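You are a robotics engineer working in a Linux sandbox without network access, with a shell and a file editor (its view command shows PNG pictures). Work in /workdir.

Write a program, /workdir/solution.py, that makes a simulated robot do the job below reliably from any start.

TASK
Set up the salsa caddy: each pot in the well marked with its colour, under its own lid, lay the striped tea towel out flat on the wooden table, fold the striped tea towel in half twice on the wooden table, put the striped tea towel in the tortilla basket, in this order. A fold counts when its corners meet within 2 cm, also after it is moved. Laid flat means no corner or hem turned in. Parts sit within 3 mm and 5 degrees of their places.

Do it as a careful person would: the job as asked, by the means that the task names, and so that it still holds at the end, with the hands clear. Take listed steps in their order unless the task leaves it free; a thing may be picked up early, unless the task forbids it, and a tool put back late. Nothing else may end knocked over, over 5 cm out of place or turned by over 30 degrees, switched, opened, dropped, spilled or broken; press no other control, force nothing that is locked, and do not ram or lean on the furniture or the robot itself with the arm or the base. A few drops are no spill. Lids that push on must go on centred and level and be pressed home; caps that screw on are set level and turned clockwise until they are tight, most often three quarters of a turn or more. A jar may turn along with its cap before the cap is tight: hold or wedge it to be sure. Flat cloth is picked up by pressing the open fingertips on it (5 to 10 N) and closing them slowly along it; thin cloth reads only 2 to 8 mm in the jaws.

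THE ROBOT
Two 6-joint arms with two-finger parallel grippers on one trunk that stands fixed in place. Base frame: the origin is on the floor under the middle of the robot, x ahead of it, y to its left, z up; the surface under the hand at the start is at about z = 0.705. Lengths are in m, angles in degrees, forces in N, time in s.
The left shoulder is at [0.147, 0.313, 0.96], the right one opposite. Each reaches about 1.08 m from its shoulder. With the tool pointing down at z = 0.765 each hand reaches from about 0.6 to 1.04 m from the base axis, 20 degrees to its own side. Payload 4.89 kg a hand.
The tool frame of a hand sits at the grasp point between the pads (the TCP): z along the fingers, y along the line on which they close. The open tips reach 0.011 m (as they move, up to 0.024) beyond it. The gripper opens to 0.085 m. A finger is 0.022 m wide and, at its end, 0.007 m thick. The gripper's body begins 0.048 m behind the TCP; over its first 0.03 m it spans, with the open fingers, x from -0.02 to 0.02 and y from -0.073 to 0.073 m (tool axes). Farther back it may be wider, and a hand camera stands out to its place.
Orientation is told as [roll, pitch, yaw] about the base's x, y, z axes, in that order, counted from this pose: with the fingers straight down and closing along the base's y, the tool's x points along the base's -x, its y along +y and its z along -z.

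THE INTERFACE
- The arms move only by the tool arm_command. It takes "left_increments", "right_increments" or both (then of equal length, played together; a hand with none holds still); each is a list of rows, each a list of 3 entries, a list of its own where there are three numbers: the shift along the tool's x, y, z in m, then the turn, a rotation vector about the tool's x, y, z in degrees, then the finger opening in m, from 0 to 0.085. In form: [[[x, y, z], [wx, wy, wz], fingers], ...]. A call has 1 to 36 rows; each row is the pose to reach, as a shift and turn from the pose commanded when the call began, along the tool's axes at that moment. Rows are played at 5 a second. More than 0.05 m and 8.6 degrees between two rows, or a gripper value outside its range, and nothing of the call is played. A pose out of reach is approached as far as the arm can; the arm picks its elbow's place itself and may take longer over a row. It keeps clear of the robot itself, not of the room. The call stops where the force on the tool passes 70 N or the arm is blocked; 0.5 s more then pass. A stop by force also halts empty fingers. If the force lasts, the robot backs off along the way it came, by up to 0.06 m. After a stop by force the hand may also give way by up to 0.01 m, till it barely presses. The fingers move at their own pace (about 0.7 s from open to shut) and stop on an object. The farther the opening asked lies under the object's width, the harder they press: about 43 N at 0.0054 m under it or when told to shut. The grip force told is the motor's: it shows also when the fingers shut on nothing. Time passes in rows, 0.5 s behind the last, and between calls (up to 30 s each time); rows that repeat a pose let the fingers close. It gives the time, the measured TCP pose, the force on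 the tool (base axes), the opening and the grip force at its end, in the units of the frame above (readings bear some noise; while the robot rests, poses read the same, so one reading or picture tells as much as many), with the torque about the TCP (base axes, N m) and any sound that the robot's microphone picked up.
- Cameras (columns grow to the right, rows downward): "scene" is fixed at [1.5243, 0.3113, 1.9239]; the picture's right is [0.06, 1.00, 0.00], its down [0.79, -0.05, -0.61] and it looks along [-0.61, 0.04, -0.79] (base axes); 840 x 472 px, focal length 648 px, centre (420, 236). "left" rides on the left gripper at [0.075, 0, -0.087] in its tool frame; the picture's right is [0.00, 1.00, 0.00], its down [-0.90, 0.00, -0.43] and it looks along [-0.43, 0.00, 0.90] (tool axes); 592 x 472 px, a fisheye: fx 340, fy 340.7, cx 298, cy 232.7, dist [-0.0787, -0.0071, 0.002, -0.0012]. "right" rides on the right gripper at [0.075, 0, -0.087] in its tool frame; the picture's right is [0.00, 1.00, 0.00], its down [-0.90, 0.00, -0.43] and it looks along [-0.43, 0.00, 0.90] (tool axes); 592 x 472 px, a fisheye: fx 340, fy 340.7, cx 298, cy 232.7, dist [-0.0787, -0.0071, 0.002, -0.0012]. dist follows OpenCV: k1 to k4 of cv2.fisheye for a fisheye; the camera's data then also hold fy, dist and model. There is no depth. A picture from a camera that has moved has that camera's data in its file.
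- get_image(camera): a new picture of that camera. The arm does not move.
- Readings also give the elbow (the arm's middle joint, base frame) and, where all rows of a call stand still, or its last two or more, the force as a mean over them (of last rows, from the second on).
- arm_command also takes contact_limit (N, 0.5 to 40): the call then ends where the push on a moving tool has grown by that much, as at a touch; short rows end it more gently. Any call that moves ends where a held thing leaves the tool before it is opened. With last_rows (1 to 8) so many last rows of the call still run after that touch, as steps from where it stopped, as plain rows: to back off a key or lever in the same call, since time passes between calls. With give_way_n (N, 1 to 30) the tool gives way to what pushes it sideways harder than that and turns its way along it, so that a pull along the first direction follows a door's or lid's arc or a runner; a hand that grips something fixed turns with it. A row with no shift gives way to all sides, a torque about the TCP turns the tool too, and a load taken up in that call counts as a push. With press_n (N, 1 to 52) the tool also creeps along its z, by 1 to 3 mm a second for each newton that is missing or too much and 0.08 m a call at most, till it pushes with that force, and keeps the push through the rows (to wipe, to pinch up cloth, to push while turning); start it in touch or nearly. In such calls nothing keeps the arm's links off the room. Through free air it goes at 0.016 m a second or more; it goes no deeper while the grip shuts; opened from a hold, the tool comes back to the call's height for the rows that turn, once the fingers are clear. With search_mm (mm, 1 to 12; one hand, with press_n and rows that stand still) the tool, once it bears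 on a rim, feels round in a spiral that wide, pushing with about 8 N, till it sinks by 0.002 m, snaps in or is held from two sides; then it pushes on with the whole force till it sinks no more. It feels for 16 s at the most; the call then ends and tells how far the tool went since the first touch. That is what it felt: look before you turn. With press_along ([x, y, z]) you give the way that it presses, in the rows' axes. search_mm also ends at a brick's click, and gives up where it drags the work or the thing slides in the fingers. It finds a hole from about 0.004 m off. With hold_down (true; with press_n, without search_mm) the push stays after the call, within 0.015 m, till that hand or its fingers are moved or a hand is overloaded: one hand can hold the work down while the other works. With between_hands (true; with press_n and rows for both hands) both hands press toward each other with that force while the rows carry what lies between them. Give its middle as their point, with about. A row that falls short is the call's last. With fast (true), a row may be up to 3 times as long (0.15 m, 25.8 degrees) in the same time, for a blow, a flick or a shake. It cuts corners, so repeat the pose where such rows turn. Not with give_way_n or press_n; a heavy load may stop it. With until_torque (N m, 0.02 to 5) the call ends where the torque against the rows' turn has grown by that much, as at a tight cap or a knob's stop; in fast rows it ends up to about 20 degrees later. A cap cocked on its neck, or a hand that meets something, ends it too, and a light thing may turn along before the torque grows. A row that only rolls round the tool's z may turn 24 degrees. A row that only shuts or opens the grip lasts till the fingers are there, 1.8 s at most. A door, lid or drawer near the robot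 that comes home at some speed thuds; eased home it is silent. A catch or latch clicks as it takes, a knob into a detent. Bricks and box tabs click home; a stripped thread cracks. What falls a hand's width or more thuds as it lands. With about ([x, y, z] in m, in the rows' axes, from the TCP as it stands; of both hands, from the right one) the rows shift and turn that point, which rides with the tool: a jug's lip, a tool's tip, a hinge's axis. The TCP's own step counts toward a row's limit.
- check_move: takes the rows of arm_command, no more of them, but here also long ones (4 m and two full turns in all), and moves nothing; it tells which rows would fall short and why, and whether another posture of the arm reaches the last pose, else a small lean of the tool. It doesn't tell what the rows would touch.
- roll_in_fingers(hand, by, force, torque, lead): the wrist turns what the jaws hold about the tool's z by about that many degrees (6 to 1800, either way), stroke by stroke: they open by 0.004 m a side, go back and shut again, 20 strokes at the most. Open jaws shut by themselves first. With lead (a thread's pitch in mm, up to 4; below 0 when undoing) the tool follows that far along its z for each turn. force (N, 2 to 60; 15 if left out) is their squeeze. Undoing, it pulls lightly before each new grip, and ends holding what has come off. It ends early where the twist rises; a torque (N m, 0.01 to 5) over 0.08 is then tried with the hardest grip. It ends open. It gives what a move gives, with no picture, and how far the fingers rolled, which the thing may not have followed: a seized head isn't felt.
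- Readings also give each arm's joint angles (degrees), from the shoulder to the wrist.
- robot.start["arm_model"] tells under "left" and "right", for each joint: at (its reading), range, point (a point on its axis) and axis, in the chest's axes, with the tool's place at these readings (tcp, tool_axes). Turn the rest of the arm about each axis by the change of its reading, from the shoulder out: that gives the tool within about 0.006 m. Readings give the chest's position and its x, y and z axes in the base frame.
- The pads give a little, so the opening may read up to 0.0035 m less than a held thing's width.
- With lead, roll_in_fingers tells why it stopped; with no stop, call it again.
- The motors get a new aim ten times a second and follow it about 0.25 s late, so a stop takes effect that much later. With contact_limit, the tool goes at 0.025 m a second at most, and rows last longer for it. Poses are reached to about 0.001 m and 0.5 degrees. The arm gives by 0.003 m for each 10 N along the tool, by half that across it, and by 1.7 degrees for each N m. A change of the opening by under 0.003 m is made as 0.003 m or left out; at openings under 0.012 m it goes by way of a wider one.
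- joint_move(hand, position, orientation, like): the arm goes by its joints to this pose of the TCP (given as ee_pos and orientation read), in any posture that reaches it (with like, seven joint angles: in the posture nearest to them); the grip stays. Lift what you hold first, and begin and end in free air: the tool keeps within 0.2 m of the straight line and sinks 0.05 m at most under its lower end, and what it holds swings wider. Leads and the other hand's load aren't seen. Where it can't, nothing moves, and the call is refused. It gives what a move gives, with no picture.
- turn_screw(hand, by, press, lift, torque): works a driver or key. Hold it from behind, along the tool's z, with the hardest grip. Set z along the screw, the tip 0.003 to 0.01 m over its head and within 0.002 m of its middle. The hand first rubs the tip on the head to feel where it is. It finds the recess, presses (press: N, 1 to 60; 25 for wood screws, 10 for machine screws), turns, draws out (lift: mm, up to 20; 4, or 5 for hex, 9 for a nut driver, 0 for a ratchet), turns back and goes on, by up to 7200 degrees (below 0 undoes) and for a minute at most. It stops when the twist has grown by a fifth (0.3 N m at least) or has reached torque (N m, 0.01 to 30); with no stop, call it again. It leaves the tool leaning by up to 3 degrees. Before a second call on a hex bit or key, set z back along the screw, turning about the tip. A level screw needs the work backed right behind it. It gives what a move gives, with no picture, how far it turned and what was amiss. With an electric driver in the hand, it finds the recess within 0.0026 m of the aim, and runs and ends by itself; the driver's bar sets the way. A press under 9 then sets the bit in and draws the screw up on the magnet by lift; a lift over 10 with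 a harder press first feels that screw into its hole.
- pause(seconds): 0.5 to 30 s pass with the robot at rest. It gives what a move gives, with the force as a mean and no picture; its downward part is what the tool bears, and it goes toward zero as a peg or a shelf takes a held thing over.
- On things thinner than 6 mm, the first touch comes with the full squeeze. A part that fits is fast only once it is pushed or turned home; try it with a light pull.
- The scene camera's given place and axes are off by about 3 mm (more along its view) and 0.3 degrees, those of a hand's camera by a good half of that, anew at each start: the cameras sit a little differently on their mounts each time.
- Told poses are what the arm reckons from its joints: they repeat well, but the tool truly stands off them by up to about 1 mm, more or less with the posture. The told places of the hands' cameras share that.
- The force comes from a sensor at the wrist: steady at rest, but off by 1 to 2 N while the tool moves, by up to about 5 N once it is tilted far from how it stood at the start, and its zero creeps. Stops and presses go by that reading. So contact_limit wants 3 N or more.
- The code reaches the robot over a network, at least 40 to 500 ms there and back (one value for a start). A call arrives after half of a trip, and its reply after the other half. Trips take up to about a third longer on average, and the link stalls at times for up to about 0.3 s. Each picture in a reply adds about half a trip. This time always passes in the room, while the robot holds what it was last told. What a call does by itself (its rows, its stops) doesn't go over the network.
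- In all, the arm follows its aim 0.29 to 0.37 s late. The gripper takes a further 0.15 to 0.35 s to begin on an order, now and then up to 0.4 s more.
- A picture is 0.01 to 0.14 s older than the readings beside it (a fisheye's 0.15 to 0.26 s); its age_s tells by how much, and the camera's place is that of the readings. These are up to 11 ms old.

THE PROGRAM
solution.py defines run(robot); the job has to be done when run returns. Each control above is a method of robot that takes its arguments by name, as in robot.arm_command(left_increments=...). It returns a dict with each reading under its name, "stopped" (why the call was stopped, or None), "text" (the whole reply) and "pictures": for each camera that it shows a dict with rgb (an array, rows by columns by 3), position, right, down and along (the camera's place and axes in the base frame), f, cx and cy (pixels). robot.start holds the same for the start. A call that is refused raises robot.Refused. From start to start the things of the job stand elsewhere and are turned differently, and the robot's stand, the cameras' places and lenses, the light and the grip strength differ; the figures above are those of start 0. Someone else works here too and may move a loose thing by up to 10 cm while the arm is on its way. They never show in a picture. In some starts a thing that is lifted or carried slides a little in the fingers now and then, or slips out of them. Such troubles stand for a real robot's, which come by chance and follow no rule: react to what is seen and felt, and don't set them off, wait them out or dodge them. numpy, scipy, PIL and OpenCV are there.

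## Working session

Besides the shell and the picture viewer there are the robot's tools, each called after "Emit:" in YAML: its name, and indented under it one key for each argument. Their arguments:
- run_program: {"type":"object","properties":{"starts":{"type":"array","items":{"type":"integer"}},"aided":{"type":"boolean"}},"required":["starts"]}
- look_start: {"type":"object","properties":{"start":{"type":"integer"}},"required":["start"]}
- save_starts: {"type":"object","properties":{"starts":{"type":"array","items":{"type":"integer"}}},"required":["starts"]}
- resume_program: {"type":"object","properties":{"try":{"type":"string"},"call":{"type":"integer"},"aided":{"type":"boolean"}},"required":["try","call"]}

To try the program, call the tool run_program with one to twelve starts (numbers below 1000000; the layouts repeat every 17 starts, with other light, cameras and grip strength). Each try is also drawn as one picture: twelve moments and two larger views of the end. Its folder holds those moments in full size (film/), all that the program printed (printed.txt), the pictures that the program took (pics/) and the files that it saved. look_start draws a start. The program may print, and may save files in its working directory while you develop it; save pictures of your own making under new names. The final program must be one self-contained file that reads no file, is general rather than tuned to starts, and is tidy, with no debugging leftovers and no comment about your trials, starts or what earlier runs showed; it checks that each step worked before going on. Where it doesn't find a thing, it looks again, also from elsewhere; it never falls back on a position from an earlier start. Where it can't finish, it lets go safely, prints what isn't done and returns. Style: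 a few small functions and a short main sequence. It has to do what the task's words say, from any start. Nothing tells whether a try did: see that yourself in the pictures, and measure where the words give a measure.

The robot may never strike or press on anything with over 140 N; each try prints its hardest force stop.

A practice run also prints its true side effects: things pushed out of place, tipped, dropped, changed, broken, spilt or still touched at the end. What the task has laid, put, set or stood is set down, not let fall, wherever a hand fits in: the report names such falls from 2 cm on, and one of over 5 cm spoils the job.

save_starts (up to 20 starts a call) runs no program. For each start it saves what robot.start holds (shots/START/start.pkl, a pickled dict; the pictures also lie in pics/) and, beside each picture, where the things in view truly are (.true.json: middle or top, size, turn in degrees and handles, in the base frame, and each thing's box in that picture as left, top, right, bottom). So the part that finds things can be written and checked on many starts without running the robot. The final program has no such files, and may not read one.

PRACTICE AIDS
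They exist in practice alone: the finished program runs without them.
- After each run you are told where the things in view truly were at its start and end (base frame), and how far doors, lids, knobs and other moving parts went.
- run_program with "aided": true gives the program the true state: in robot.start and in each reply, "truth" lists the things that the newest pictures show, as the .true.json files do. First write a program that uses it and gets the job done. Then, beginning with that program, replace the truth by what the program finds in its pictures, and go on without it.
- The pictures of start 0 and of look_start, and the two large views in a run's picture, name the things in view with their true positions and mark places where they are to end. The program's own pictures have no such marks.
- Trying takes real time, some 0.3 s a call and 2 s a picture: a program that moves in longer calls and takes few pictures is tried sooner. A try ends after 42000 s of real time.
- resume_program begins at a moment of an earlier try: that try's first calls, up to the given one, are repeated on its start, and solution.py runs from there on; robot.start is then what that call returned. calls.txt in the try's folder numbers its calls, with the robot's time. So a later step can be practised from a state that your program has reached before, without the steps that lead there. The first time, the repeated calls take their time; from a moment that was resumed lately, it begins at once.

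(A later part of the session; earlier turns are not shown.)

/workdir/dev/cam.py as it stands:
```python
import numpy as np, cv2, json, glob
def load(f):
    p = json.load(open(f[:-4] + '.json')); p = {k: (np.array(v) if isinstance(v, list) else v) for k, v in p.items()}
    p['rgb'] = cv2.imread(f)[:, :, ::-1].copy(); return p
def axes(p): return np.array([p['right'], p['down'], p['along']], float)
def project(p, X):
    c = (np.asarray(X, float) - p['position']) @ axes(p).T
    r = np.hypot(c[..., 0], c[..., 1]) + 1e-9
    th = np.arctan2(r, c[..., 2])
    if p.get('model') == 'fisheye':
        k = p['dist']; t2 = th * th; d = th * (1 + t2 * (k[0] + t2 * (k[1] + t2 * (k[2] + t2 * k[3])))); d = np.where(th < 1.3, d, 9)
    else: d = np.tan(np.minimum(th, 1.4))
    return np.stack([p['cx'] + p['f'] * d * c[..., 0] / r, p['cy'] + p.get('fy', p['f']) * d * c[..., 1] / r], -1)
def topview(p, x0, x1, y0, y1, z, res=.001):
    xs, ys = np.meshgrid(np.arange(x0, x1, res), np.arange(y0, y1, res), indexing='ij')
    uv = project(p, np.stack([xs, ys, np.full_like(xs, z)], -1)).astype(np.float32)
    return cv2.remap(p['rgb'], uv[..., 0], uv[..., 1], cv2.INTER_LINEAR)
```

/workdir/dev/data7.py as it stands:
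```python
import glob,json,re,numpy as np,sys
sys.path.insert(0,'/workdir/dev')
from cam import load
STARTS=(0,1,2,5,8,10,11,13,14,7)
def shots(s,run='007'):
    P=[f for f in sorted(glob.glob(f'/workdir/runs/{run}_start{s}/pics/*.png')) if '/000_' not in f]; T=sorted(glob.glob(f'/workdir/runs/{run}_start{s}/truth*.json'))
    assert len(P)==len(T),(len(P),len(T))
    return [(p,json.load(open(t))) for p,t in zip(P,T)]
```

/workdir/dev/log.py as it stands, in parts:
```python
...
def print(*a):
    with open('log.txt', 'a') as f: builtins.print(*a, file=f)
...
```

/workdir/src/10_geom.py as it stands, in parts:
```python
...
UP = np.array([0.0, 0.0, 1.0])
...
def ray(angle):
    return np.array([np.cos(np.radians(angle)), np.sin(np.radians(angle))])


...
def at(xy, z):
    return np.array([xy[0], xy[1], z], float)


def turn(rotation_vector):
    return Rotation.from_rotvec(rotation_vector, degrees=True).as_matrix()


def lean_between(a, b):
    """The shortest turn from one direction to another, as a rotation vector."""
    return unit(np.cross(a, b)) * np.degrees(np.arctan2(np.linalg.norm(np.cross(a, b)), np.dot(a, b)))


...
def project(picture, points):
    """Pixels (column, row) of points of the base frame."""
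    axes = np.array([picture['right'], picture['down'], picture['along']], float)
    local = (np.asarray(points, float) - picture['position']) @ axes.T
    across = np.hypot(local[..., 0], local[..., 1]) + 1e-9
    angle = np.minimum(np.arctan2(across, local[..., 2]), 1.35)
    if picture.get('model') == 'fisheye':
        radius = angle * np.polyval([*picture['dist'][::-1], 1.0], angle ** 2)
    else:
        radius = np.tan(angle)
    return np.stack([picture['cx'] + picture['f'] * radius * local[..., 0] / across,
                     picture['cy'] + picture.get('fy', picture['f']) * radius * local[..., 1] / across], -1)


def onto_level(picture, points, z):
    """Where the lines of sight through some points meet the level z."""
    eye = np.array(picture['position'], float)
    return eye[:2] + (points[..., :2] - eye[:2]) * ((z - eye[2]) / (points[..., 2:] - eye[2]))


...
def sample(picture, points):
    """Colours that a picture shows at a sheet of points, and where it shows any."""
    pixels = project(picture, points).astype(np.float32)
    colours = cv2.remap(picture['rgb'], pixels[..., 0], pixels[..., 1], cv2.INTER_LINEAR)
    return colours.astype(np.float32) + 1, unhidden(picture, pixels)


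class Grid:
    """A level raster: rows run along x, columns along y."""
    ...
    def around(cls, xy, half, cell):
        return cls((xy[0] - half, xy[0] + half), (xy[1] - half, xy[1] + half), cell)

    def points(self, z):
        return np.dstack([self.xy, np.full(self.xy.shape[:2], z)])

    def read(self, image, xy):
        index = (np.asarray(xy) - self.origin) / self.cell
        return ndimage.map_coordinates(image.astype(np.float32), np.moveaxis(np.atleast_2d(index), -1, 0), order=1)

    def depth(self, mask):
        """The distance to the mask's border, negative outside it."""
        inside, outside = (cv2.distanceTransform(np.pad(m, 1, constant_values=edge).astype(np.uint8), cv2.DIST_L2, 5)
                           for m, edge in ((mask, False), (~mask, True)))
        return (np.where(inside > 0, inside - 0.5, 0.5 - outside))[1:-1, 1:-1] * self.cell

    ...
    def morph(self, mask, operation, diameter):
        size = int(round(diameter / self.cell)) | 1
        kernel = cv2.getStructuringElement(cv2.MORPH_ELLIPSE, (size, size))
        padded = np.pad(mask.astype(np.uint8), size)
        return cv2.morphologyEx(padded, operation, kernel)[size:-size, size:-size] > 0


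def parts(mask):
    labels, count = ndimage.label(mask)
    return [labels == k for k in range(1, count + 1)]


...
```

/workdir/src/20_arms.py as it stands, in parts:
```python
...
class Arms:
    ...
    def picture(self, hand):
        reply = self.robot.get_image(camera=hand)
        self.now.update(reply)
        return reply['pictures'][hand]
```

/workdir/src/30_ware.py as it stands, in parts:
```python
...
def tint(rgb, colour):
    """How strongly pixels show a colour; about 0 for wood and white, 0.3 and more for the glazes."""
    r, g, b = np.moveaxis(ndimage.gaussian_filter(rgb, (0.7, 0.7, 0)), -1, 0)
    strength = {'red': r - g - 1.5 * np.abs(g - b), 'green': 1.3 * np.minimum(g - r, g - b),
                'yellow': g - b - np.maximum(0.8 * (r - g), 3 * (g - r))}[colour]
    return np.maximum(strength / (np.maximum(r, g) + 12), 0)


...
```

View /workdir/viz/a.png

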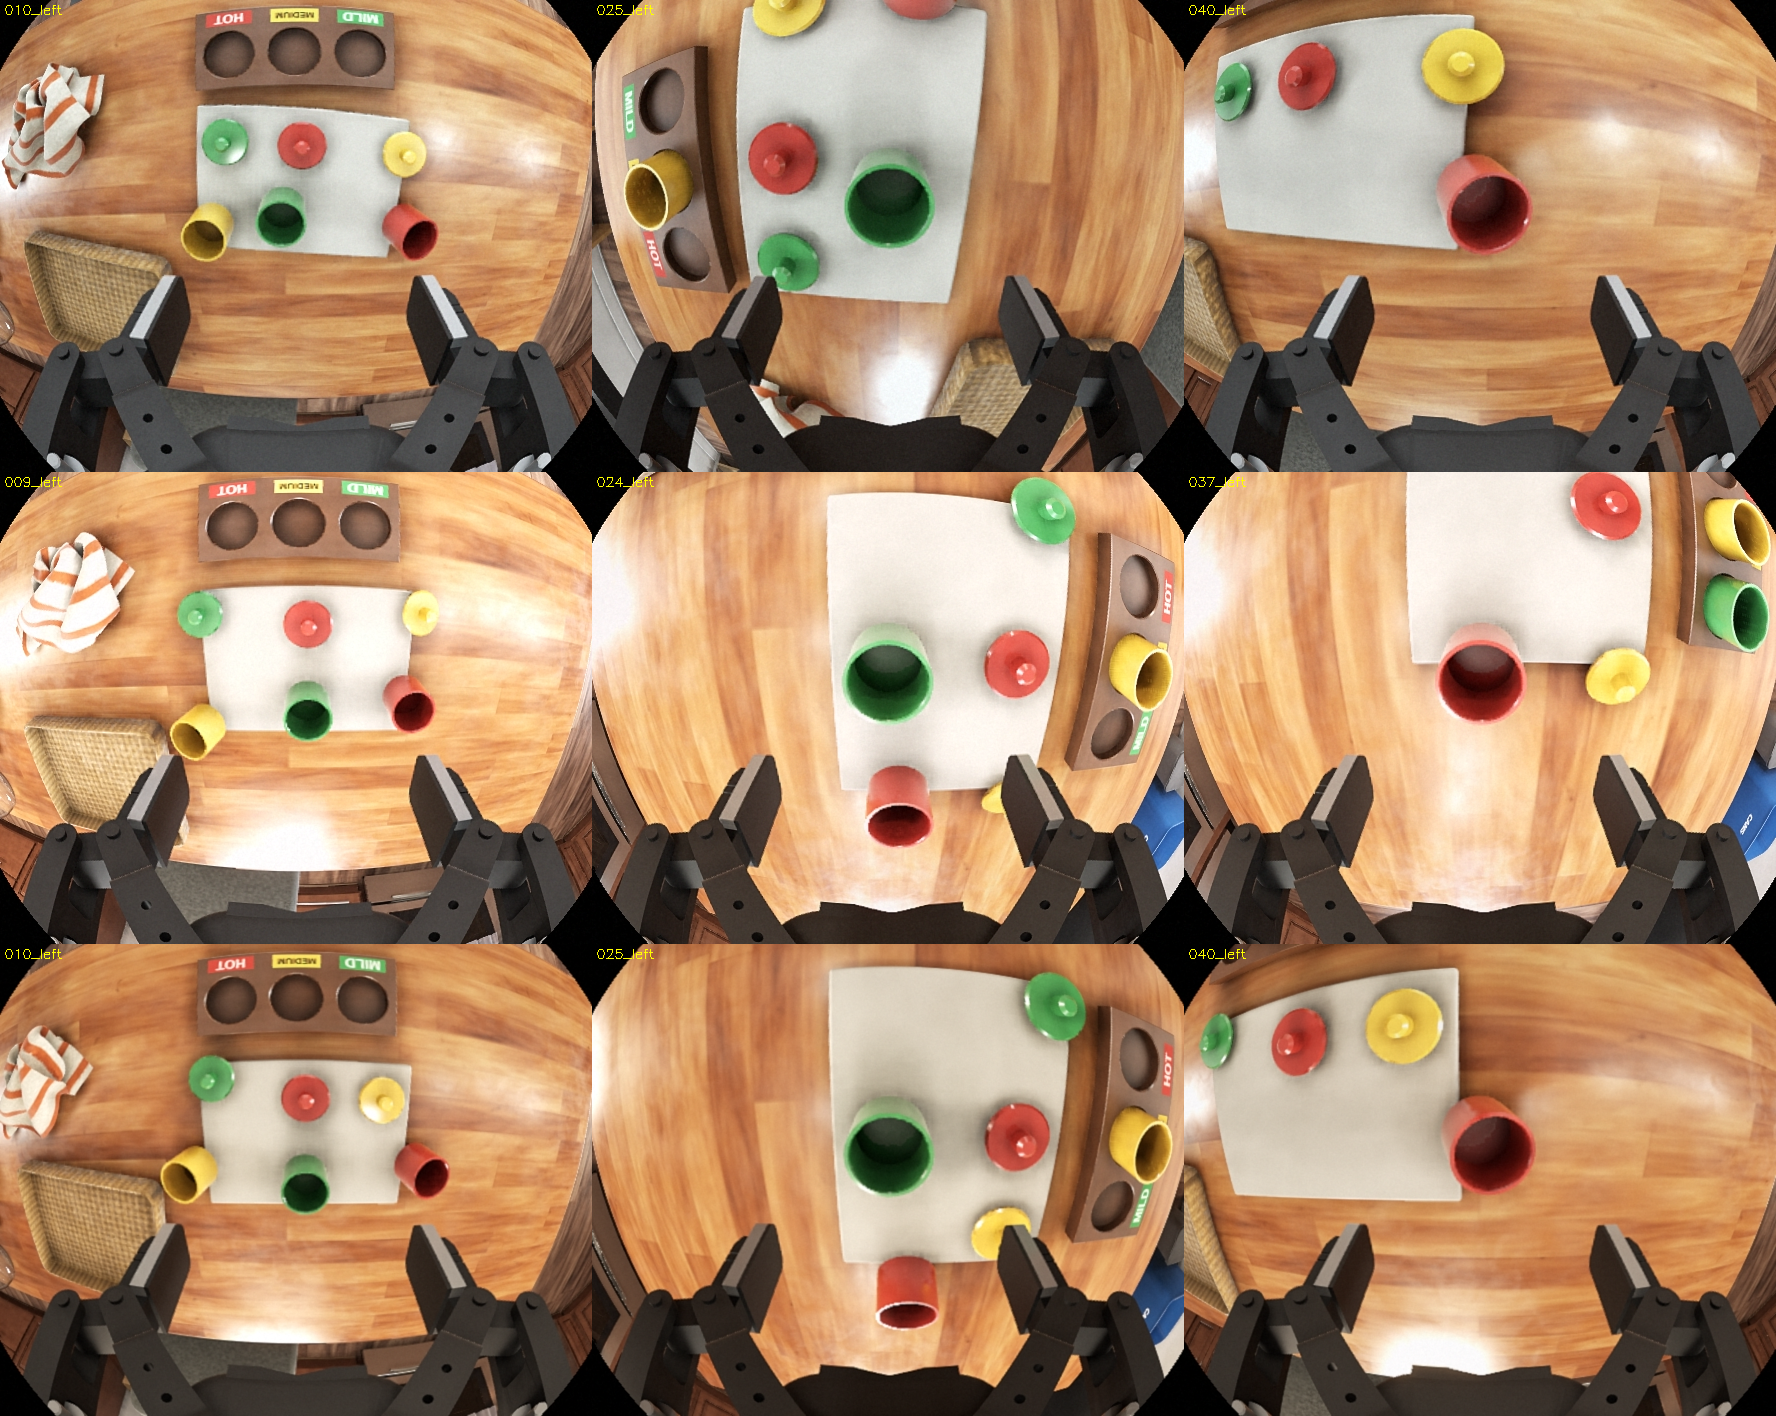

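```bash
cd /workdir && ls runs/007_start0 && sed -n 1,12p runs/007_start0/calls.txt | cut -c1-250 && python3 - <<'E'
import sys,glob; sys.path.insert(0,'dev')
from data7 import *
exec(''.join(open(f).read() for f in sorted(glob.glob('src/*.py'))))
rows=[]
for s in (2,5,11,14,13,10):
    S=shots(s); p=load(S[3][0]); c=np.array([t for x in S for t in x[1] if t['name']=='salsa caddy'][0]['centre'])
    g=Grid((c[0]-.07,c[0]+.3),(c[1]-.19,c[1]+.19),.0013)
    rgb,seen=sample(p,g.points(CADDY_TOP))
    T=np.dstack([np.clip(tint(rgb,k)/.48,0,1)*255 for k in ('red','green','yellow')])
    rows.append(np.vstack([rgb-1,T]))
cv2.imwrite('viz/a.png',np.hstack(rows)[...,::-1].astype(np.uint8))
E
```

```text
calls.txt
film
film.png
log.txt
pics
printed.txt
solution.py
truth002.json
truth004.json
truth006.json
truth008.json
truth010.json
truth014.json
truth018.json
truth020.json
truth024.json
truth029.json
truth031.json
truth035.json
truth040.json
truth042.json
truth046.json
truth050.json
truth052.json
truth056.json
truth060.json
truth062.json
truth066.json
truth070.json
truth072.json
1 2.5 s arm_command
2 2.8 s get_image
3 4.9 s arm_command
4 5.2 s get_image
5 7.7 s arm_command
6 8.0 s get_image
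7 10.9 s arm_command
8 11.2 s get_image
9 14.8 s arm_command
10 15.1 s get_image
11 17.2 s arm_command
12 19.8 s arm_command
```

View /workdir/viz/a.png

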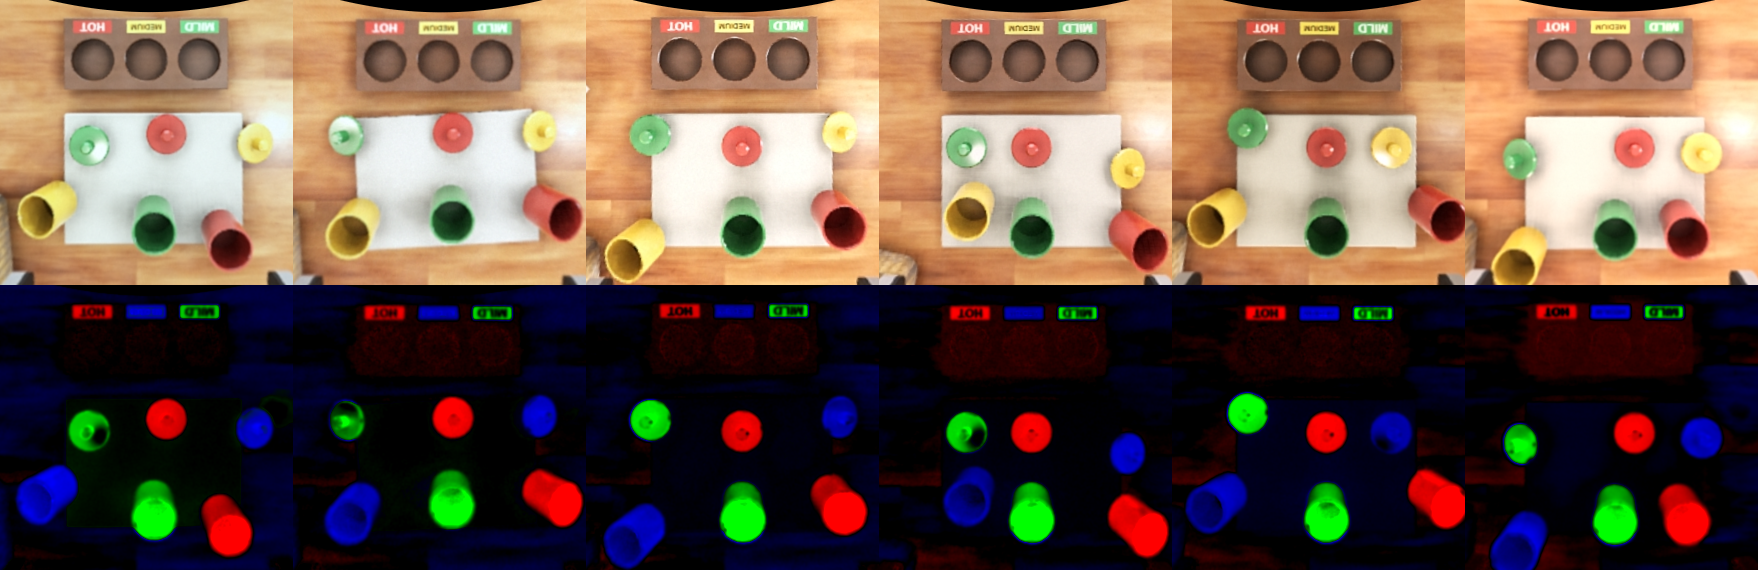

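```bash
cd /workdir && cat > src/30_ware.py <<'E'


# ---------------------------------------------------------------- seeing the caddy, pots and lids

TABLE = 0.705
COLOURS = ('red', 'yellow', 'green')
CADDY_TOP, WELL_FLOOR, WELL_RADIUS, WELL_SPACING, LABEL_TO_WELL = TABLE + 0.024, TABLE + 0.012, 0.0277, 0.07, 0.0425
POT_HEIGHT, POT_BORE = 0.048, 0.0235
RINGS = {'pot': ((-0.024, 0.0265), (0.024, 0.027)),                 # (height above the middle, radius)
         'lid': ((-0.0145, 0.0228), (-0.0082, 0.027), (-0.0052, 0.027), (0.0145, 0.0075))}
AROUND = ray(np.arange(0, 360, 6)).T
Ware = namedtuple('Ware', 'kind colour middle axis')
Caddy = namedtuple('Caddy', 'wells across')


def tint(rgb, colour):
    """How strongly pixels show a colour; about 0 for wood and white, 0.3 and more for the glazes."""
    r, g, b = np.moveaxis(ndimage.gaussian_filter(rgb, (0.7, 0.7, 0)), -1, 0)
    strength = {'red': r - g - 1.5 * np.abs(g - b), 'green': 1.3 * np.minimum(g - r, g - b),
                'yellow': g - b - np.maximum(0.8 * (r - g), 3 * (g - r))}[colour]
    return np.clip(strength / (np.maximum(r, g) + 12), 0, 0.4)


def find_caddy(picture, grid):
    """The middle of each colour's well and the direction from its label to it, from the row of labels."""
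    rgb, seen = sample(picture, grid.points(CADDY_TOP))
    labels = {colour: [] for colour in COLOURS}
    for colour, level in product(COLOURS, (0.26, 0.18)):
        for part in parts(grid.morph(grid.morph(seen & (tint(rgb, colour) > level), cv2.MORPH_CLOSE, 0.008), cv2.MORPH_OPEN, 0.004)):
            middle, sides, _ = cv2.minAreaRect(np.float32(1000 * grid.xy[part]))
            if 38 < max(sides) < 58 and 7 < min(sides) < 24:
                labels[colour].append(np.array(middle) / 1000)
    for row in map(np.array, product(*labels.values())):
        offsets = row - row.mean(0)
        along, across = np.linalg.svd(offsets)[2]
        if np.abs(np.diff(np.sort(offsets @ along)) - WELL_SPACING).max() < 0.006 and np.ptp(offsets @ across) < 0.006:
            shades = [np.median(grid.read(rgb.sum(-1), row + side * LABEL_TO_WELL * across)) for side in (1, -1)]
            across = across if shades[0] < shades[1] else -across
            return Caddy(dict(zip(COLOURS, row + LABEL_TO_WELL * across)), across)
    return None


def find_mouth(picture, near, z, radius, reach=0.012):
    """The middle of a round opening that is darker than its rim, or None."""
    grid = Grid.around(near, radius + reach + 0.004, 0.0004)
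    shade = ndimage.gaussian_filter(np.log(sample(picture, grid.points(z))[0].sum(-1) + 30), 1.0)
    trials = Grid.around(near, reach, 0.0008).xy.reshape(-1, 2)
    for spread in (0.0012, 0.0004):
        inner, outer = (grid.read(shade, trials[:, None] + (radius + side * 0.001) * AROUND) for side in (-1, 1))
        scores = np.tanh((outer - inner) / 0.25).mean(1)
        best = trials[np.argmax(scores)]
        trials = Grid.around(best, spread, spread / 6).xy.reshape(-1, 2)
    return best if scores.max() > 0.3 else None


def silhouette(picture, ware, z):
    """Corners and outward normals of the polygon that a pot or lid covers on the level z."""
    circle = np.c_[AROUND, np.zeros(len(AROUND))] @ turn(lean_between(UP, ware.axis)).T
    points = onto_level(picture, np.vstack([ware.middle + height * ware.axis + radius * circle
                                            for height, radius in RINGS[ware.kind]]), z)
    corners = points[cv2.convexHull(np.float32(1000 * (points - points[0])), returnPoints=False)[:, 0]]
    sides = np.roll(corners, -1, 0) - corners
    return corners, sides[:, ::-1] * (1, -1) / np.linalg.norm(sides, axis=1, keepdims=True)


def outside(picture, ware, xy, z):
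    corners, normals = silhouette(picture, ware, z)
    return (xy @ normals.T - np.sum(corners * normals, 1)).max(-1)


def edges(picture, ware, z, reach, count=72):
    """Points near the silhouette where the thing's colour ends."""
    corners, normals = silhouette(picture, ware, z)
    sides = np.roll(corners, -1, 0) - corners
    run = np.r_[0, np.cumsum(np.linalg.norm(sides, axis=1))]
    index, share = np.divmod(np.interp(np.arange(count) * run[-1] / count, run, np.arange(len(run))), 1)
    index = index.astype(int)
    step = 0.5 * np.linalg.norm(ware.middle - picture['position']) / picture['f']
    offsets = step * np.arange(-int(reach / step) - 6, int(reach / step) + 7)
    xy = (corners[index] + share[:, None] * sides[index])[:, None] + offsets[:, None] * normals[index][:, None]
    rgb = sample(picture, np.dstack([xy, np.full(xy.shape[:2], z)]))[0]
    strength = tint(rgb, ware.colour)
    ending = np.clip((strength[:, :-10] - strength[:, 10:]) / 0.1, 0, 1) * np.clip(1.7 - strength[:, 10:] / 0.2, 0, 1)
    score = np.linalg.norm(rgb[:, 3:-7] - rgb[:, 7:-3], axis=-1) * ending
    return xy[np.arange(count), 5 + score.argmax(1)][score.max(1) > 10]


def fit(ware, pictures, shift=0.01, tilt=20.0, reaches=(0.012, 0.008, 0.004, 0.002)):
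    """The pose that suits the pictures best, and the share of its silhouettes that they confirm."""
    z, basis = ware.middle[2], turn(lean_between(UP, ware.axis))

    def posed(x):
        return ware._replace(middle=ware.middle + x[:3] / 1000, axis=basis @ turn([x[3], x[4], 0]) @ UP)

    def distances(x):
        return np.concatenate([outside(picture, posed(x), xy, z) for picture, xy in zip(pictures, points)])

    def misses(x):
        return np.r_[np.arctan(distances(x) * 3 / reach), x[:3] / 1000 / shift, x[3:] / tilt]

    x = np.full(5, 0.01)
    for reach in reaches:
        points = [edges(picture, posed(x), z, reach) for picture in pictures]
        x = least_squares(lambda d: misses(x + d - 10), np.full(5, 10.0), max_nfev=15, xtol=1e-3, diff_step=1e-3).x + x - 10
    return posed(x), np.sum(np.abs(distances(x)) < 0.001) / (72 * len(pictures))


def find_ware(picture, grid, colour, caddy=None):
    """The likeliest pots and lids of a colour in a picture, roughly placed."""
    z = TABLE + 0.03
    rgb, seen = sample(picture, grid.points(z))
    strength = tint(rgb, colour) * seen
    if caddy:
        label = onto_level(picture, at(caddy.wells[colour] - LABEL_TO_WELL * caddy.across, CADDY_TOP), z)
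        strength[(np.abs((grid.xy - label) @ caddy.across) < 0.014) & (np.linalg.norm(grid.xy - label, axis=-1) < 0.033)] = 0
    score = grid.blur(strength, 0.013) - grid.blur(np.minimum(strength, 0.2), 0.05)
    found = []
    while score.max() > 0.09 and len(found) < 4:
        distance = np.linalg.norm(grid.xy - grid.xy[np.unravel_index(score.argmax(), score.shape)], axis=-1)
        body = (distance < 0.036) & (strength > 0.7 * np.percentile(strength[distance < 0.02], 70))
        dark, bright = np.percentile(rgb.max(-1)[body], (10, 75))
        kind, height = ('pot', 0.031) if dark < 0.68 * bright else ('lid', 0.022)
        xy = onto_level(picture, at(grid.xy[body].mean(0), z), TABLE + height)
        found.append((Ware(kind, colour, at(xy, TABLE + height), UP), round(score.max(),2), round(dark/bright,2)))
        score[distance < 0.045] = 0
    return found
E
python3 - <<'E'
s=open('/workdir/src/10_geom.py').read()
s=s.replace('''    def depth(self, mask):''','''    def blur(self, image, sigma):
        return ndimage.gaussian_filter(image.astype(np.float32), sigma / self.cell)

    def depth(self, mask):''')
open('/workdir/src/10_geom.py','w').write(s)
E
cat > t2.py <<'E'
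import sys,time,glob; sys.path.insert(0,'dev')
from data7 import *
exec(''.join(open(f).read() for f in sorted(glob.glob('src/*.py'))))
np.set_printoptions(precision=1,suppress=True,linewidth=200)
def tr(T,w): return min((t for t in T if t['name']=='salsa '+w.kind),key=lambda t:np.linalg.norm(t['centre']-w.middle))
def tl(w): return np.degrees(np.arccos(w.axis[2]))
E=[]
for s in STARTS:
    S=shots(s); c=np.array([t for x in S for t in x[1] if t['name']=='salsa caddy'][0]['centre'])
    for k in (0,3):
        p=load(S[k][0]); T=S[k][1]; g=Grid((.3,1.),(.25,1.),.0015)
        t0=time.time(); W=find_caddy(p,g); F=[w for col in COLOURS for w in find_ware(p,g,col,W)]
        print(s,W and ((np.array(list(W[0].values()))-c[:2]-[[.0075,-.07],[.0075,0],[.0075,.07]])*1000).mean(0), W and np.array([[99,99] if m is None else (m-c[:2]-[.0075,d])*1000 for m,d in zip([find_mouth(p,w,CADDY_TOP,WELL_RADIUS) for w in W[0].values()],(-.07,0,.07))]).ravel(),' '.join(f'{w.colour[0]}{w.kind[0]}{a:.2f}/{b:.2f}'.replace('0.','.') for w,a,b in F))
    for k in range(6):
        q=load(S[4+3*k][0]); T=S[4+3*k][1]; kind=('pot','lid')[k>2]; col=('yellow','green','red','green','red','yellow')[k]
        w=[w for w,_,_ in F if w[:2]==(kind,col)]
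        if len(w)<1: print('  MISSING',kind,col,len(w)); continue
        t0=time.time(); a,sa=fit(w[0],[p]); b,sb=fit(a,[q]); d,sd=fit(b,[p,q]); t=tr(T,b)
        E.append([[*((e.middle-t['centre'])*1000),tl(e)-t['tilt'],sh,k] for e,sh in ((a,sa),(b,sb),(d,sd))])
E=np.array(E)
for k in range(6):
    e=E[E[:,0,5]==k][...,:5]*[1,1,1,1,100]; print(k,'mean',*e.mean(0),'\n  std ',*e.std(0),'\n  max ',*np.abs(e).max(0))
E
python3 t2.py
```

```text
0 None None rp.33/.37 rl.30/.84 rl.20/.77 rl.14/.81 yl.24/.90 yp.23/.42 yp.17/.55 yl.16/.70 gp.32/.16 gl.27/.89 gp.15/.41 gl.09/.71
0 [-86.5  -0.2] [99 99 99 99 99 99] rp.33/.20 rl.31/.87 rl.14/.79 yl.24/.92 yp.21/.36 yp.18/.50 gp.32/.28 gl.29/.89 gp.09/.26
1 None None rl.31/.92 rp.24/.35 rp.14/.50 rl.11/.78 yl.30/.98 yp.28/.45 yp.19/.40 yl.17/.81 gp.33/.28 gl.30/.88 gl.19/.68
1 [-88.2  -1.3] [99 99 99 99 99 99] rp.33/.27 rl.31/.88 rp.11/.29 yp.22/.40 yl.21/.91 yp.18/.34 gp.33/.22 gl.26/.82 gp.11/.25
2 None None rp.29/.25 rl.25/.90 rl.12/.85 rp.10/.21 yl.28/.93 yp.25/.44 yp.16/.40 yl.14/.78 gp.30/.20 gl.30/.91
2 None None rp.32/.28 rl.31/.91 rl.11/.79 yp.28/.42 yl.23/.91 yp.19/.45 yl.15/.75 gp.32/.29 gl.24/.89 gp.10/.28
5 None None rp.33/.31 rl.28/.91 rl.14/.78 rl.12/.88 yl.27/.95 yp.18/.52 yp.14/.59 yl.12/.77 gp.30/.34 gl.28/.89 gp.10/.31
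5 None None rp.33/.27 rl.31/.91 rl.14/.87 rl.12/.78 yl.26/.94 yp.21/.49 yp.19/.56 yl.14/.76 gp.32/.33 gl.17/.79 gp.09/.28
8 None None rp.33/.24 rl.20/.83 rp.18/.42 rp.16/.66 yl.24/.91 yp.20/.39 yp.17/.64 yp.15/.51 gp.33/.21 gl.29/.89 gp.13/.19
8 [-87.2  -0.5] [99 99 99 99 99 99] rp.33/.21 rl.31/.88 rp.10/.53 yl.23/.92 yp.23/.32 gp.33/.22 gl.30/.85 gp.10/.21
10 None None rl.31/.90 rp.28/.34 rp.19/.49 rl.14/.75 yl.25/.98 yp.22/.62 yp.14/.57 yl.13/.79 gp.33/.25 gl.29/.88 gl.17/.80
10 None None rp.33/.28 rl.30/.90 rp.11/.32 rl.11/.76 yl.26/1.00 yl.24/.90 yl.15/.84 gp.33/.31 gl.26/.82
  MISSING pot yellow 0
11 None None rp.32/.29 rl.20/.94 rl.16/.79 yl.23/.94 yl.20/.99 yp.11/.54 yl.10/.99 gp.32/.25 gl.30/.92 gp.12/.27
11 None None rp.33/.29 rl.30/.91 rp.14/.27 rl.11/.76 yl.26/.86 yl.21/.98 yl.11/.72 gp.33/.30 gl.31/.88
  MISSING pot yellow 0
13 None None rl.31/.90 rl.15/.75 yl.26/.93 yp.21/.66 yl.16/.79 yp.10/.54 gp.32/.22 gl.31/.91 gl.19/.71
13 None None rp.33/.22 rl.31/.89 rl.14/.79 rl.12/.75 yl.23/.79 yl.20/.92 yl.16/.69 yp.11/.47 gp.32/.31 gl.31/.86 gp.10/.24 gl.09/.71
14 None None rl.31/.87 rl.14/.78 yl.27/.95 yp.20/.59 yp.15/.63 yl.13/.74 gl.31/.85 gl.10/.70
14 None None rp.33/.28 rl.31/.90 rl.13/.75 rp.12/.52 yl.26/.95 yp.16/.58 yp.13/.48 yp.12/.67 gp.33/.29 gl.25/.88 gp.10/.23
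7 None None rp.31/.31 rl.26/.87 rl.12/.81 rl.11/.71 yp.21/.56 yl.20/.94 yp.15/.52 yl.09/.81 gp.31/.24 gl.31/.90
7 None None rp.33/.33 rl.31/.90 rp.13/.30 rl.12/.82 yp.21/.47 yl.16/.97 yp.11/.53 yl.11/.78 gp.33/.28 gl.31/.88
0 mean [-0.7 -1.2 -1.7  1.1 93.2] [-0.1  0.2 -3.   1.8 95.1] [-0.4 -1.4 -1.6  2.3 80. ] 
  std  [4.  2.  8.1 2.2 5.7] [0.9 1.5 5.5 1.6 3. ] [ 0.7  1.   1.9  1.2 11. ] 
  max  [  9.3   6.   22.8   5.7 100. ] [ 1.4  2.7 14.8  5.7 98.6] [ 1.5  2.9  4.1  4.4 97.9]
1 mean [ 10.4  -0.1 -26.6   7.6  79.9] [-0.1  0.8 -8.8  8.7 71.9] [-0.2 -0.9 -5.7  8.6 59.3] 
  std  [2.4 1.8 3.7 1.4 5.5] [ 1.3  4.5  5.7 11.7 13.1] [ 0.9  1.9  2.5 14.9 12.6] 
  max  [13.2  3.5 31.6  9.7 86.1] [ 3.1  9.8 17.1 41.3 87.5] [ 1.6  4.4  9.  53.2 72.9]
2 mean [  6.9   4.1 -17.7   3.7  75.3] [ 0.   2.5 -8.3  7.1 83.5] [ 0.9  0.4 -6.1  3.7 64.4] 
  std  [3.1 2.8 7.8 6.3 6.6] [1.9 5.7 6.5 7.6 8.9] [1.3 2.  2.3 2.9 7.6] 
  max  [10.5 10.3 27.  10.9 86.1] [ 3.2 11.  19.8 24.2 94.4] [ 2.7  4.1  9.7 10.2 76.4]
3 mean [-0.1 -1.  -2.   2.1 87.1] [ 0.3 -0.2 -2.4  2.5 94.2] [-0.1 -0.3 -0.7  4.5 74.9] 
  std  [2.1 2.3 6.4 3.4 3.6] [1.3 0.9 3.2 1.7 2.8] [ 1.4  1.1  5.5  3.5 10.4] 
  max  [ 4.8  4.9 14.6  5.3 93.1] [ 2.4  1.7  9.8  5.  98.6] [ 2.5  2.1 15.2 11.6 90.3]
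4 mean [-0.4 -0.9 -2.1  5.  90.7] [-0.1  0.  -2.   3.4 98.8] [-0.9 -0.9 -2.5  9.1 78.8] 
  std  [1.4 1.2 1.7 2.3 4.7] [1.4 1.2 2.8 0.7 1.8] [ 1.8  1.5  2.4  8.  14.4] 
  max  [ 2.7  2.5  4.6 10.8 98.6] [  2.4   2.    7.    4.8 100. ] [ 4.9  3.7  5.4 24.6 95.8]
5 mean [ 43.7  -9.6 -13.7   5.2  84.4] [ 43.9 -10.3 -10.9   6.3  80. ] [ 43.2  -9.5 -12.6   5.5  72.8] 
  std  [88.6 20.8 19.5  4.6 13.9] [88.2 20.4 20.  11.9 35.8] [87.2 20.  16.5  5.3 23.1] 
  max  [238.   55.2  56.4  16.8  97.2] [237.1  55.2  56.4  41.7 100. ] [232.5  54.9  54.6  20.3  96.5]
```

```bash
cd /workdir && cat > t3.py <<'E'
import sys,time,glob; sys.path.insert(0,'dev')
from data7 import *
exec(''.join(open(f).read() for f in sorted(glob.glob('src/*.py'))))
tiles=[]
for s in (0,11,14):
    S=shots(s); row=[]
    for k,v in ((0,4),(1,3),(1,7),(2,10),(3,13),(4,16),(5,19)):
        q=load(S[v][0]); kind=('pot','lid')[k>2]; col=('yellow','green','red','green','red','yellow')[k]
        ts=sorted([t for t in S[3][1] if t['name']=='salsa '+kind],key=lambda t:t['centre'][1]); t=ts[k%3]
        ax=UP if t['tilt']<3 else turn([t['tilt']*(1 if k%3==0 else -1),0,0])@UP
        w=Ware(kind,col,np.array(t['centre']),ax); z=w.middle[2]
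        g=Grid.around(w.middle,.05,.0004); im=np.ascontiguousarray((sample(q,g.points(z))[0]-1).astype(np.uint8))
        c,n=silhouette(q,w,z)
        for p_ in c[::2]: im[tuple(np.clip((p_-g.origin)/g.cell,0,249).round().astype(int))]=(0,0,255)
        for p_ in edges(q,w,z,.006): cv2.circle(im,tuple(int(a) for a in ((p_-g.origin)/g.cell).round()[::-1]),1,(0,0,0),-1)
        row.append(im[:250,:250])
    tiles.append(np.hstack(row))
cv2.imwrite('viz/a.png',np.vstack(tiles)[...,::-1])
E
python3 t3.py
```

```text
(no output)
```

View /workdir/viz/a.png

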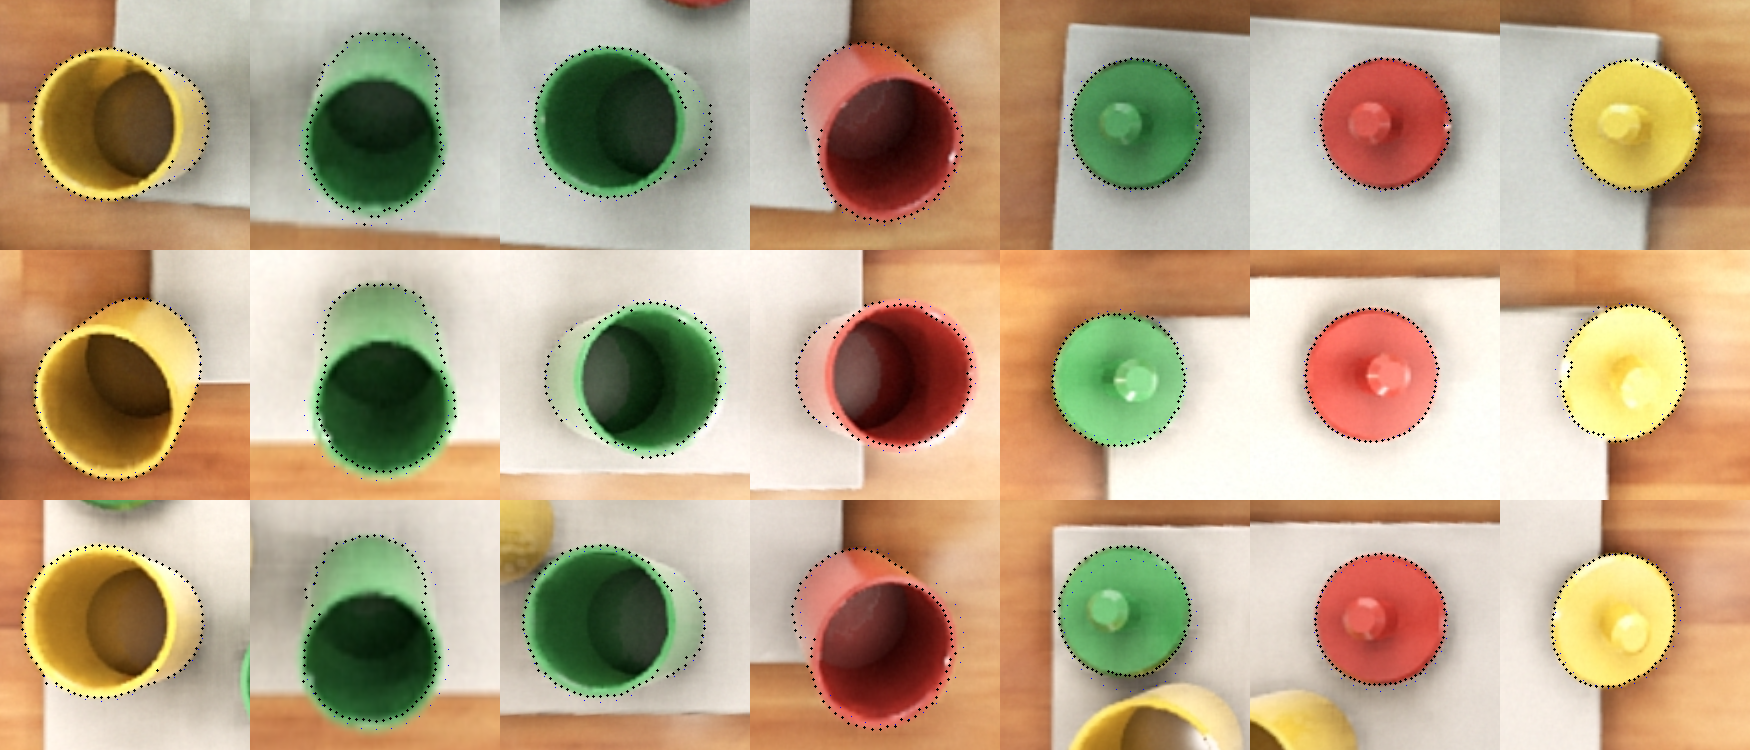

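```bash
cd /workdir && python3 - <<'E'
s=open('src/30_ware.py').read()
a=s.index('def silhouette'); b=s.index('def find_ware')
s=s[:a]+'''def contour(picture, ware, rings):
    """For each direction, the farthest point that some of a thing's rings cover on the table's level."""
    circle = np.c_[AROUND, np.zeros(len(AROUND))] @ turn(lean_between(UP, ware.axis)).T
    points = onto_level(picture, np.vstack([ware.middle + height * ware.axis + radius * circle for height, radius in rings]), TABLE)
    return points[np.argmax(points @ AROUND.T, 0)]


def find_edges(picture, points, reach, colour=None):
    """Along each direction from a contour, where a colour (or else the dark) ends, and whether it does."""
    step = 0.5 * np.linalg.norm(at(points.mean(0), TABLE) - picture['position']) / picture['f']
    offsets = step * np.arange(-int(reach / step) - 6, int(reach / step) + 7)
    xy = points[:, None] + offsets[:, None] * AROUND[:, None]
    rgb = sample(picture, np.dstack([xy, np.full(xy.shape[:2], TABLE)]))[0]
    if colour:
        strength = tint(rgb, colour)
        strength = np.clip((strength - np.median(strength[:, -1]) - 0.02) / 0.1, 0, 1)
        score = np.linalg.norm(rgb[:, 3:-7] - rgb[:, 7:-3], axis=-1) * (strength[:, :-10] - strength[:, 10:])
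    else:
        score = 100 * np.log(rgb[:, 7:-3].sum(-1) / rgb[:, 3:-7].sum(-1))
    return xy[np.arange(len(xy)), 5 + score.argmax(1)], score.max(1) > 8


def fit(ware, picture, shift=(0.01, 0.01, 0.005), tilt=20.0, reaches=(0.014, 0.009, 0.005, 0.0025)):
    """The pose that suits a picture best, and the share of its contours that the picture confirms."""
    basis = turn(lean_between(UP, ware.axis))
    shapes = [(rings, colour) for rings, colour in ((OUTER.get(ware.kind), ware.colour), (INNER.get(ware.kind), None)) if rings]

    def posed(x):
        return ware._replace(middle=ware.middle + x[:3] * shift, axis=basis @ turn([x[3] * tilt, x[4] * tilt, 0]) @ UP)

    def misses(x):
        return np.concatenate([np.sum((xy - contour(picture, posed(x), rings)) * AROUND, 1)[found]
                               for (rings, _), (xy, found) in zip(shapes, edges)])

    x = np.zeros(5)
    for reach in reaches:
        edges = [find_edges(picture, contour(picture, posed(x), rings), reach, colour) for rings, colour in shapes]
        x = least_squares(lambda y: np.r_[np.arctan(misses(y - 1) * 3 / reach), y - 1], x + 1, max_nfev=15, xtol=1e-3).x - 1
    return posed(x), np.sum(np.abs(misses(x)) < 0.0012) / len(AROUND) / len(shapes)


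'''+s[b:]
a=s.index('RINGS = '); b=s.index('AROUND = ')
s=s[:a]+'''OUTER = {'pot': ((-0.024, 0.0265), (0.024, 0.027)),                 # rings: (height above the middle, radius)
         'lid': ((-0.0145, 0.0228), (-0.0082, 0.027), (-0.0052, 0.027), (0.0145, 0.0075))}
INNER = {'pot': ((0.024, 0.0235),), 'well': ((0.0, 0.0277),)}
'''+s[b:]
open('src/30_ware.py','w').write(s)
E
cat > t3.py <<'E'
import sys,time,glob; sys.path.insert(0,'dev')
from data7 import *
exec(''.join(open(f).read() for f in sorted(glob.glob('src/*.py'))))
np.set_printoptions(precision=2,suppress=True,linewidth=200)
# calibrate ring sizes on upright things: free xy per picture, true z
for kind,ks in (('pot',(0,1,2)),('lid',(3,4,5))):
  for k in ks:
    D=[]
    for s in STARTS:
        S=shots(s); col=('yellow','green','red','green','red','yellow')[k]
        t=sorted([t for t in S[3][1] if t['name']=='salsa '+kind],key=lambda t:t['centre'][1])[k%3]
        if t['tilt']>1: continue
        for v in (3,4+3*k):
            t2=min((u for u in S[v][1] if u['name']==t['name']),key=lambda u:np.linalg.norm(np.array(u['centre'])-t['centre']))
            if np.linalg.norm(np.array(t2['centre'])-t['centre'])>.001: continue
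            q=load(S[v][0]); w=Ware(kind,col,np.array(t['centre']),UP); w,sh=fit(w,q,(.003,.003,1e-5),.01,(.005,.003))
            D.append((q,w,[find_edges(q,contour(q,w,r),.002,c) for r,c in ((OUTER[kind],col),(INNER.get(kind),None)) if r]))
    def res(p):
        if kind=='pot': R=[((p[0],p[1]),(24,p[2])),((24,p[3]),)]
        else: R=[((p[0],p[1]),(p[2],p[3]))]
        R=[np.array(r)/1000 for r in R]
        return np.concatenate([1000*np.sum((xy-contour(q,w._replace(middle=w.middle+[p[4+2*i]/1000,p[5+2*i]/1000,0]),r))*AROUND,1)[f] for i,(q,w,e) in enumerate(D) for r,(xy,f) in zip(R,e)])
    p0=np.r_[(-24,26.5,27,23.5) if kind=='pot' else (-8.2,27,-5.2,27),np.zeros(2*len(D))]
    r=least_squares(res,p0,loss='cauchy',f_scale=.4,max_nfev=30)
    print(kind,col,len(D),r.x[:4],np.median(np.abs(r.fun)))
E
python3 t3.py
```

```text
pot yellow 14 [-23.66  26.71  27.33  23.52] 0.31171445269658316
pot green 20 [-24.22  26.31  26.65  23.51] 0.45552943135659524
pot red 12 [-23.96  26.47  26.36  23.56] 0.5458883997406009
lid green 13 [-12.03  27.68 -11.99  27.68] 0.2310348137716626
lid red 20 [-6.44 26.95 -6.15 26.93] 0.23355223872602413
lid yellow 12 [-7.08 27.08 -6.54 27.23] 0.22956930879583537
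```

```bash
cd /workdir && sed -i 's/(-0.0082, 0.027), (-0.0052, 0.027)/(-0.0078, 0.027), (-0.0068, 0.027)/' src/30_ware.py && cat > t3.py <<'E'
import sys,time,glob; sys.path.insert(0,'dev')
from data7 import *
exec(''.join(open(f).read() for f in sorted(glob.glob('src/*.py'))))
np.set_printoptions(precision=1,suppress=True,linewidth=200)
rows=[]
for s in (2,5,11,14,13):
  col=[]
  for v in (0,3):
    S=shots(s); p=load(S[v][0]); c=np.array([t for x in S for t in x[1] if t['name']=='salsa caddy'][0]['centre'])
    g=Grid((c[0]-.08,c[0]+.06),(c[1]-.13,c[1]+.13),.0015)
    rgb,seen=sample(p,g.points(CADDY_TOP))
    T=np.dstack([g.morph(g.morph(seen & (tint(rgb,k)>.18), cv2.MORPH_CLOSE, 0.008), cv2.MORPH_OPEN, 0.004)*255 for k in ('red','green','yellow')])
    col+= [rgb-1,T]
    print(s,v,[np.array(cv2.minAreaRect(np.float32(1000*g.xy[q]))[1]) for k in range(3) for q in parts(T[...,k]>0)])
  rows.append(np.vstack(col)[:,:173])
cv2.imwrite('viz/a.png',cv2.resize(np.hstack([r[:372] for r in rows])[...,::-1].astype(np.uint8),None,fx=1.6,fy=1.6))
E
python3 t3.py
```

```text
2 0 [array([51. , 16.5]), array([ 9.9, 15.6]), array([16. ,  9.5]), array([6.4, 5.3]), array([49.5, 18. ])]
2 3 [array([51. , 16.5]), array([49.5, 16.5]), array([49.5, 16.5])]
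5 0 [array([52.5, 19.5]), array([30., 15.]), array([ 9., 15.]), array([51. , 16.5])]
5 3 [array([51., 18.]), array([24. , 13.5]), array([10.5, 15. ]), array([49.5, 16.5])]
11 0 [array([51., 18.]), array([6.4, 6.4]), array([ 7.2, 13.8]), array([13.5,  3. ]), array([6.4, 6.4]), array([21.,  9.]), array([22.5, 12. ]), array([5.3, 8.5]), array([46.5, 15. ])]
11 3 [array([51., 18.]), array([25.5, 13.5]), array([13.5, 13.5]), array([48., 15.])]
14 0 [array([52.5, 18. ]), array([ 9., 15.]), array([ 7.5, 13.5]), array([13.3,  7.1]), array([48. , 16.5])]
14 3 [array([52.5, 18. ]), array([25.5, 13.5]), array([13.5, 13.5]), array([48. , 13.5])]
13 0 [array([51. , 19.5]), array([24. , 13.5]), array([ 6., 12.]), array([51. , 16.5])]
13 3 [array([51., 18.]), array([48., 15.]), array([49.5, 16.5])]
```

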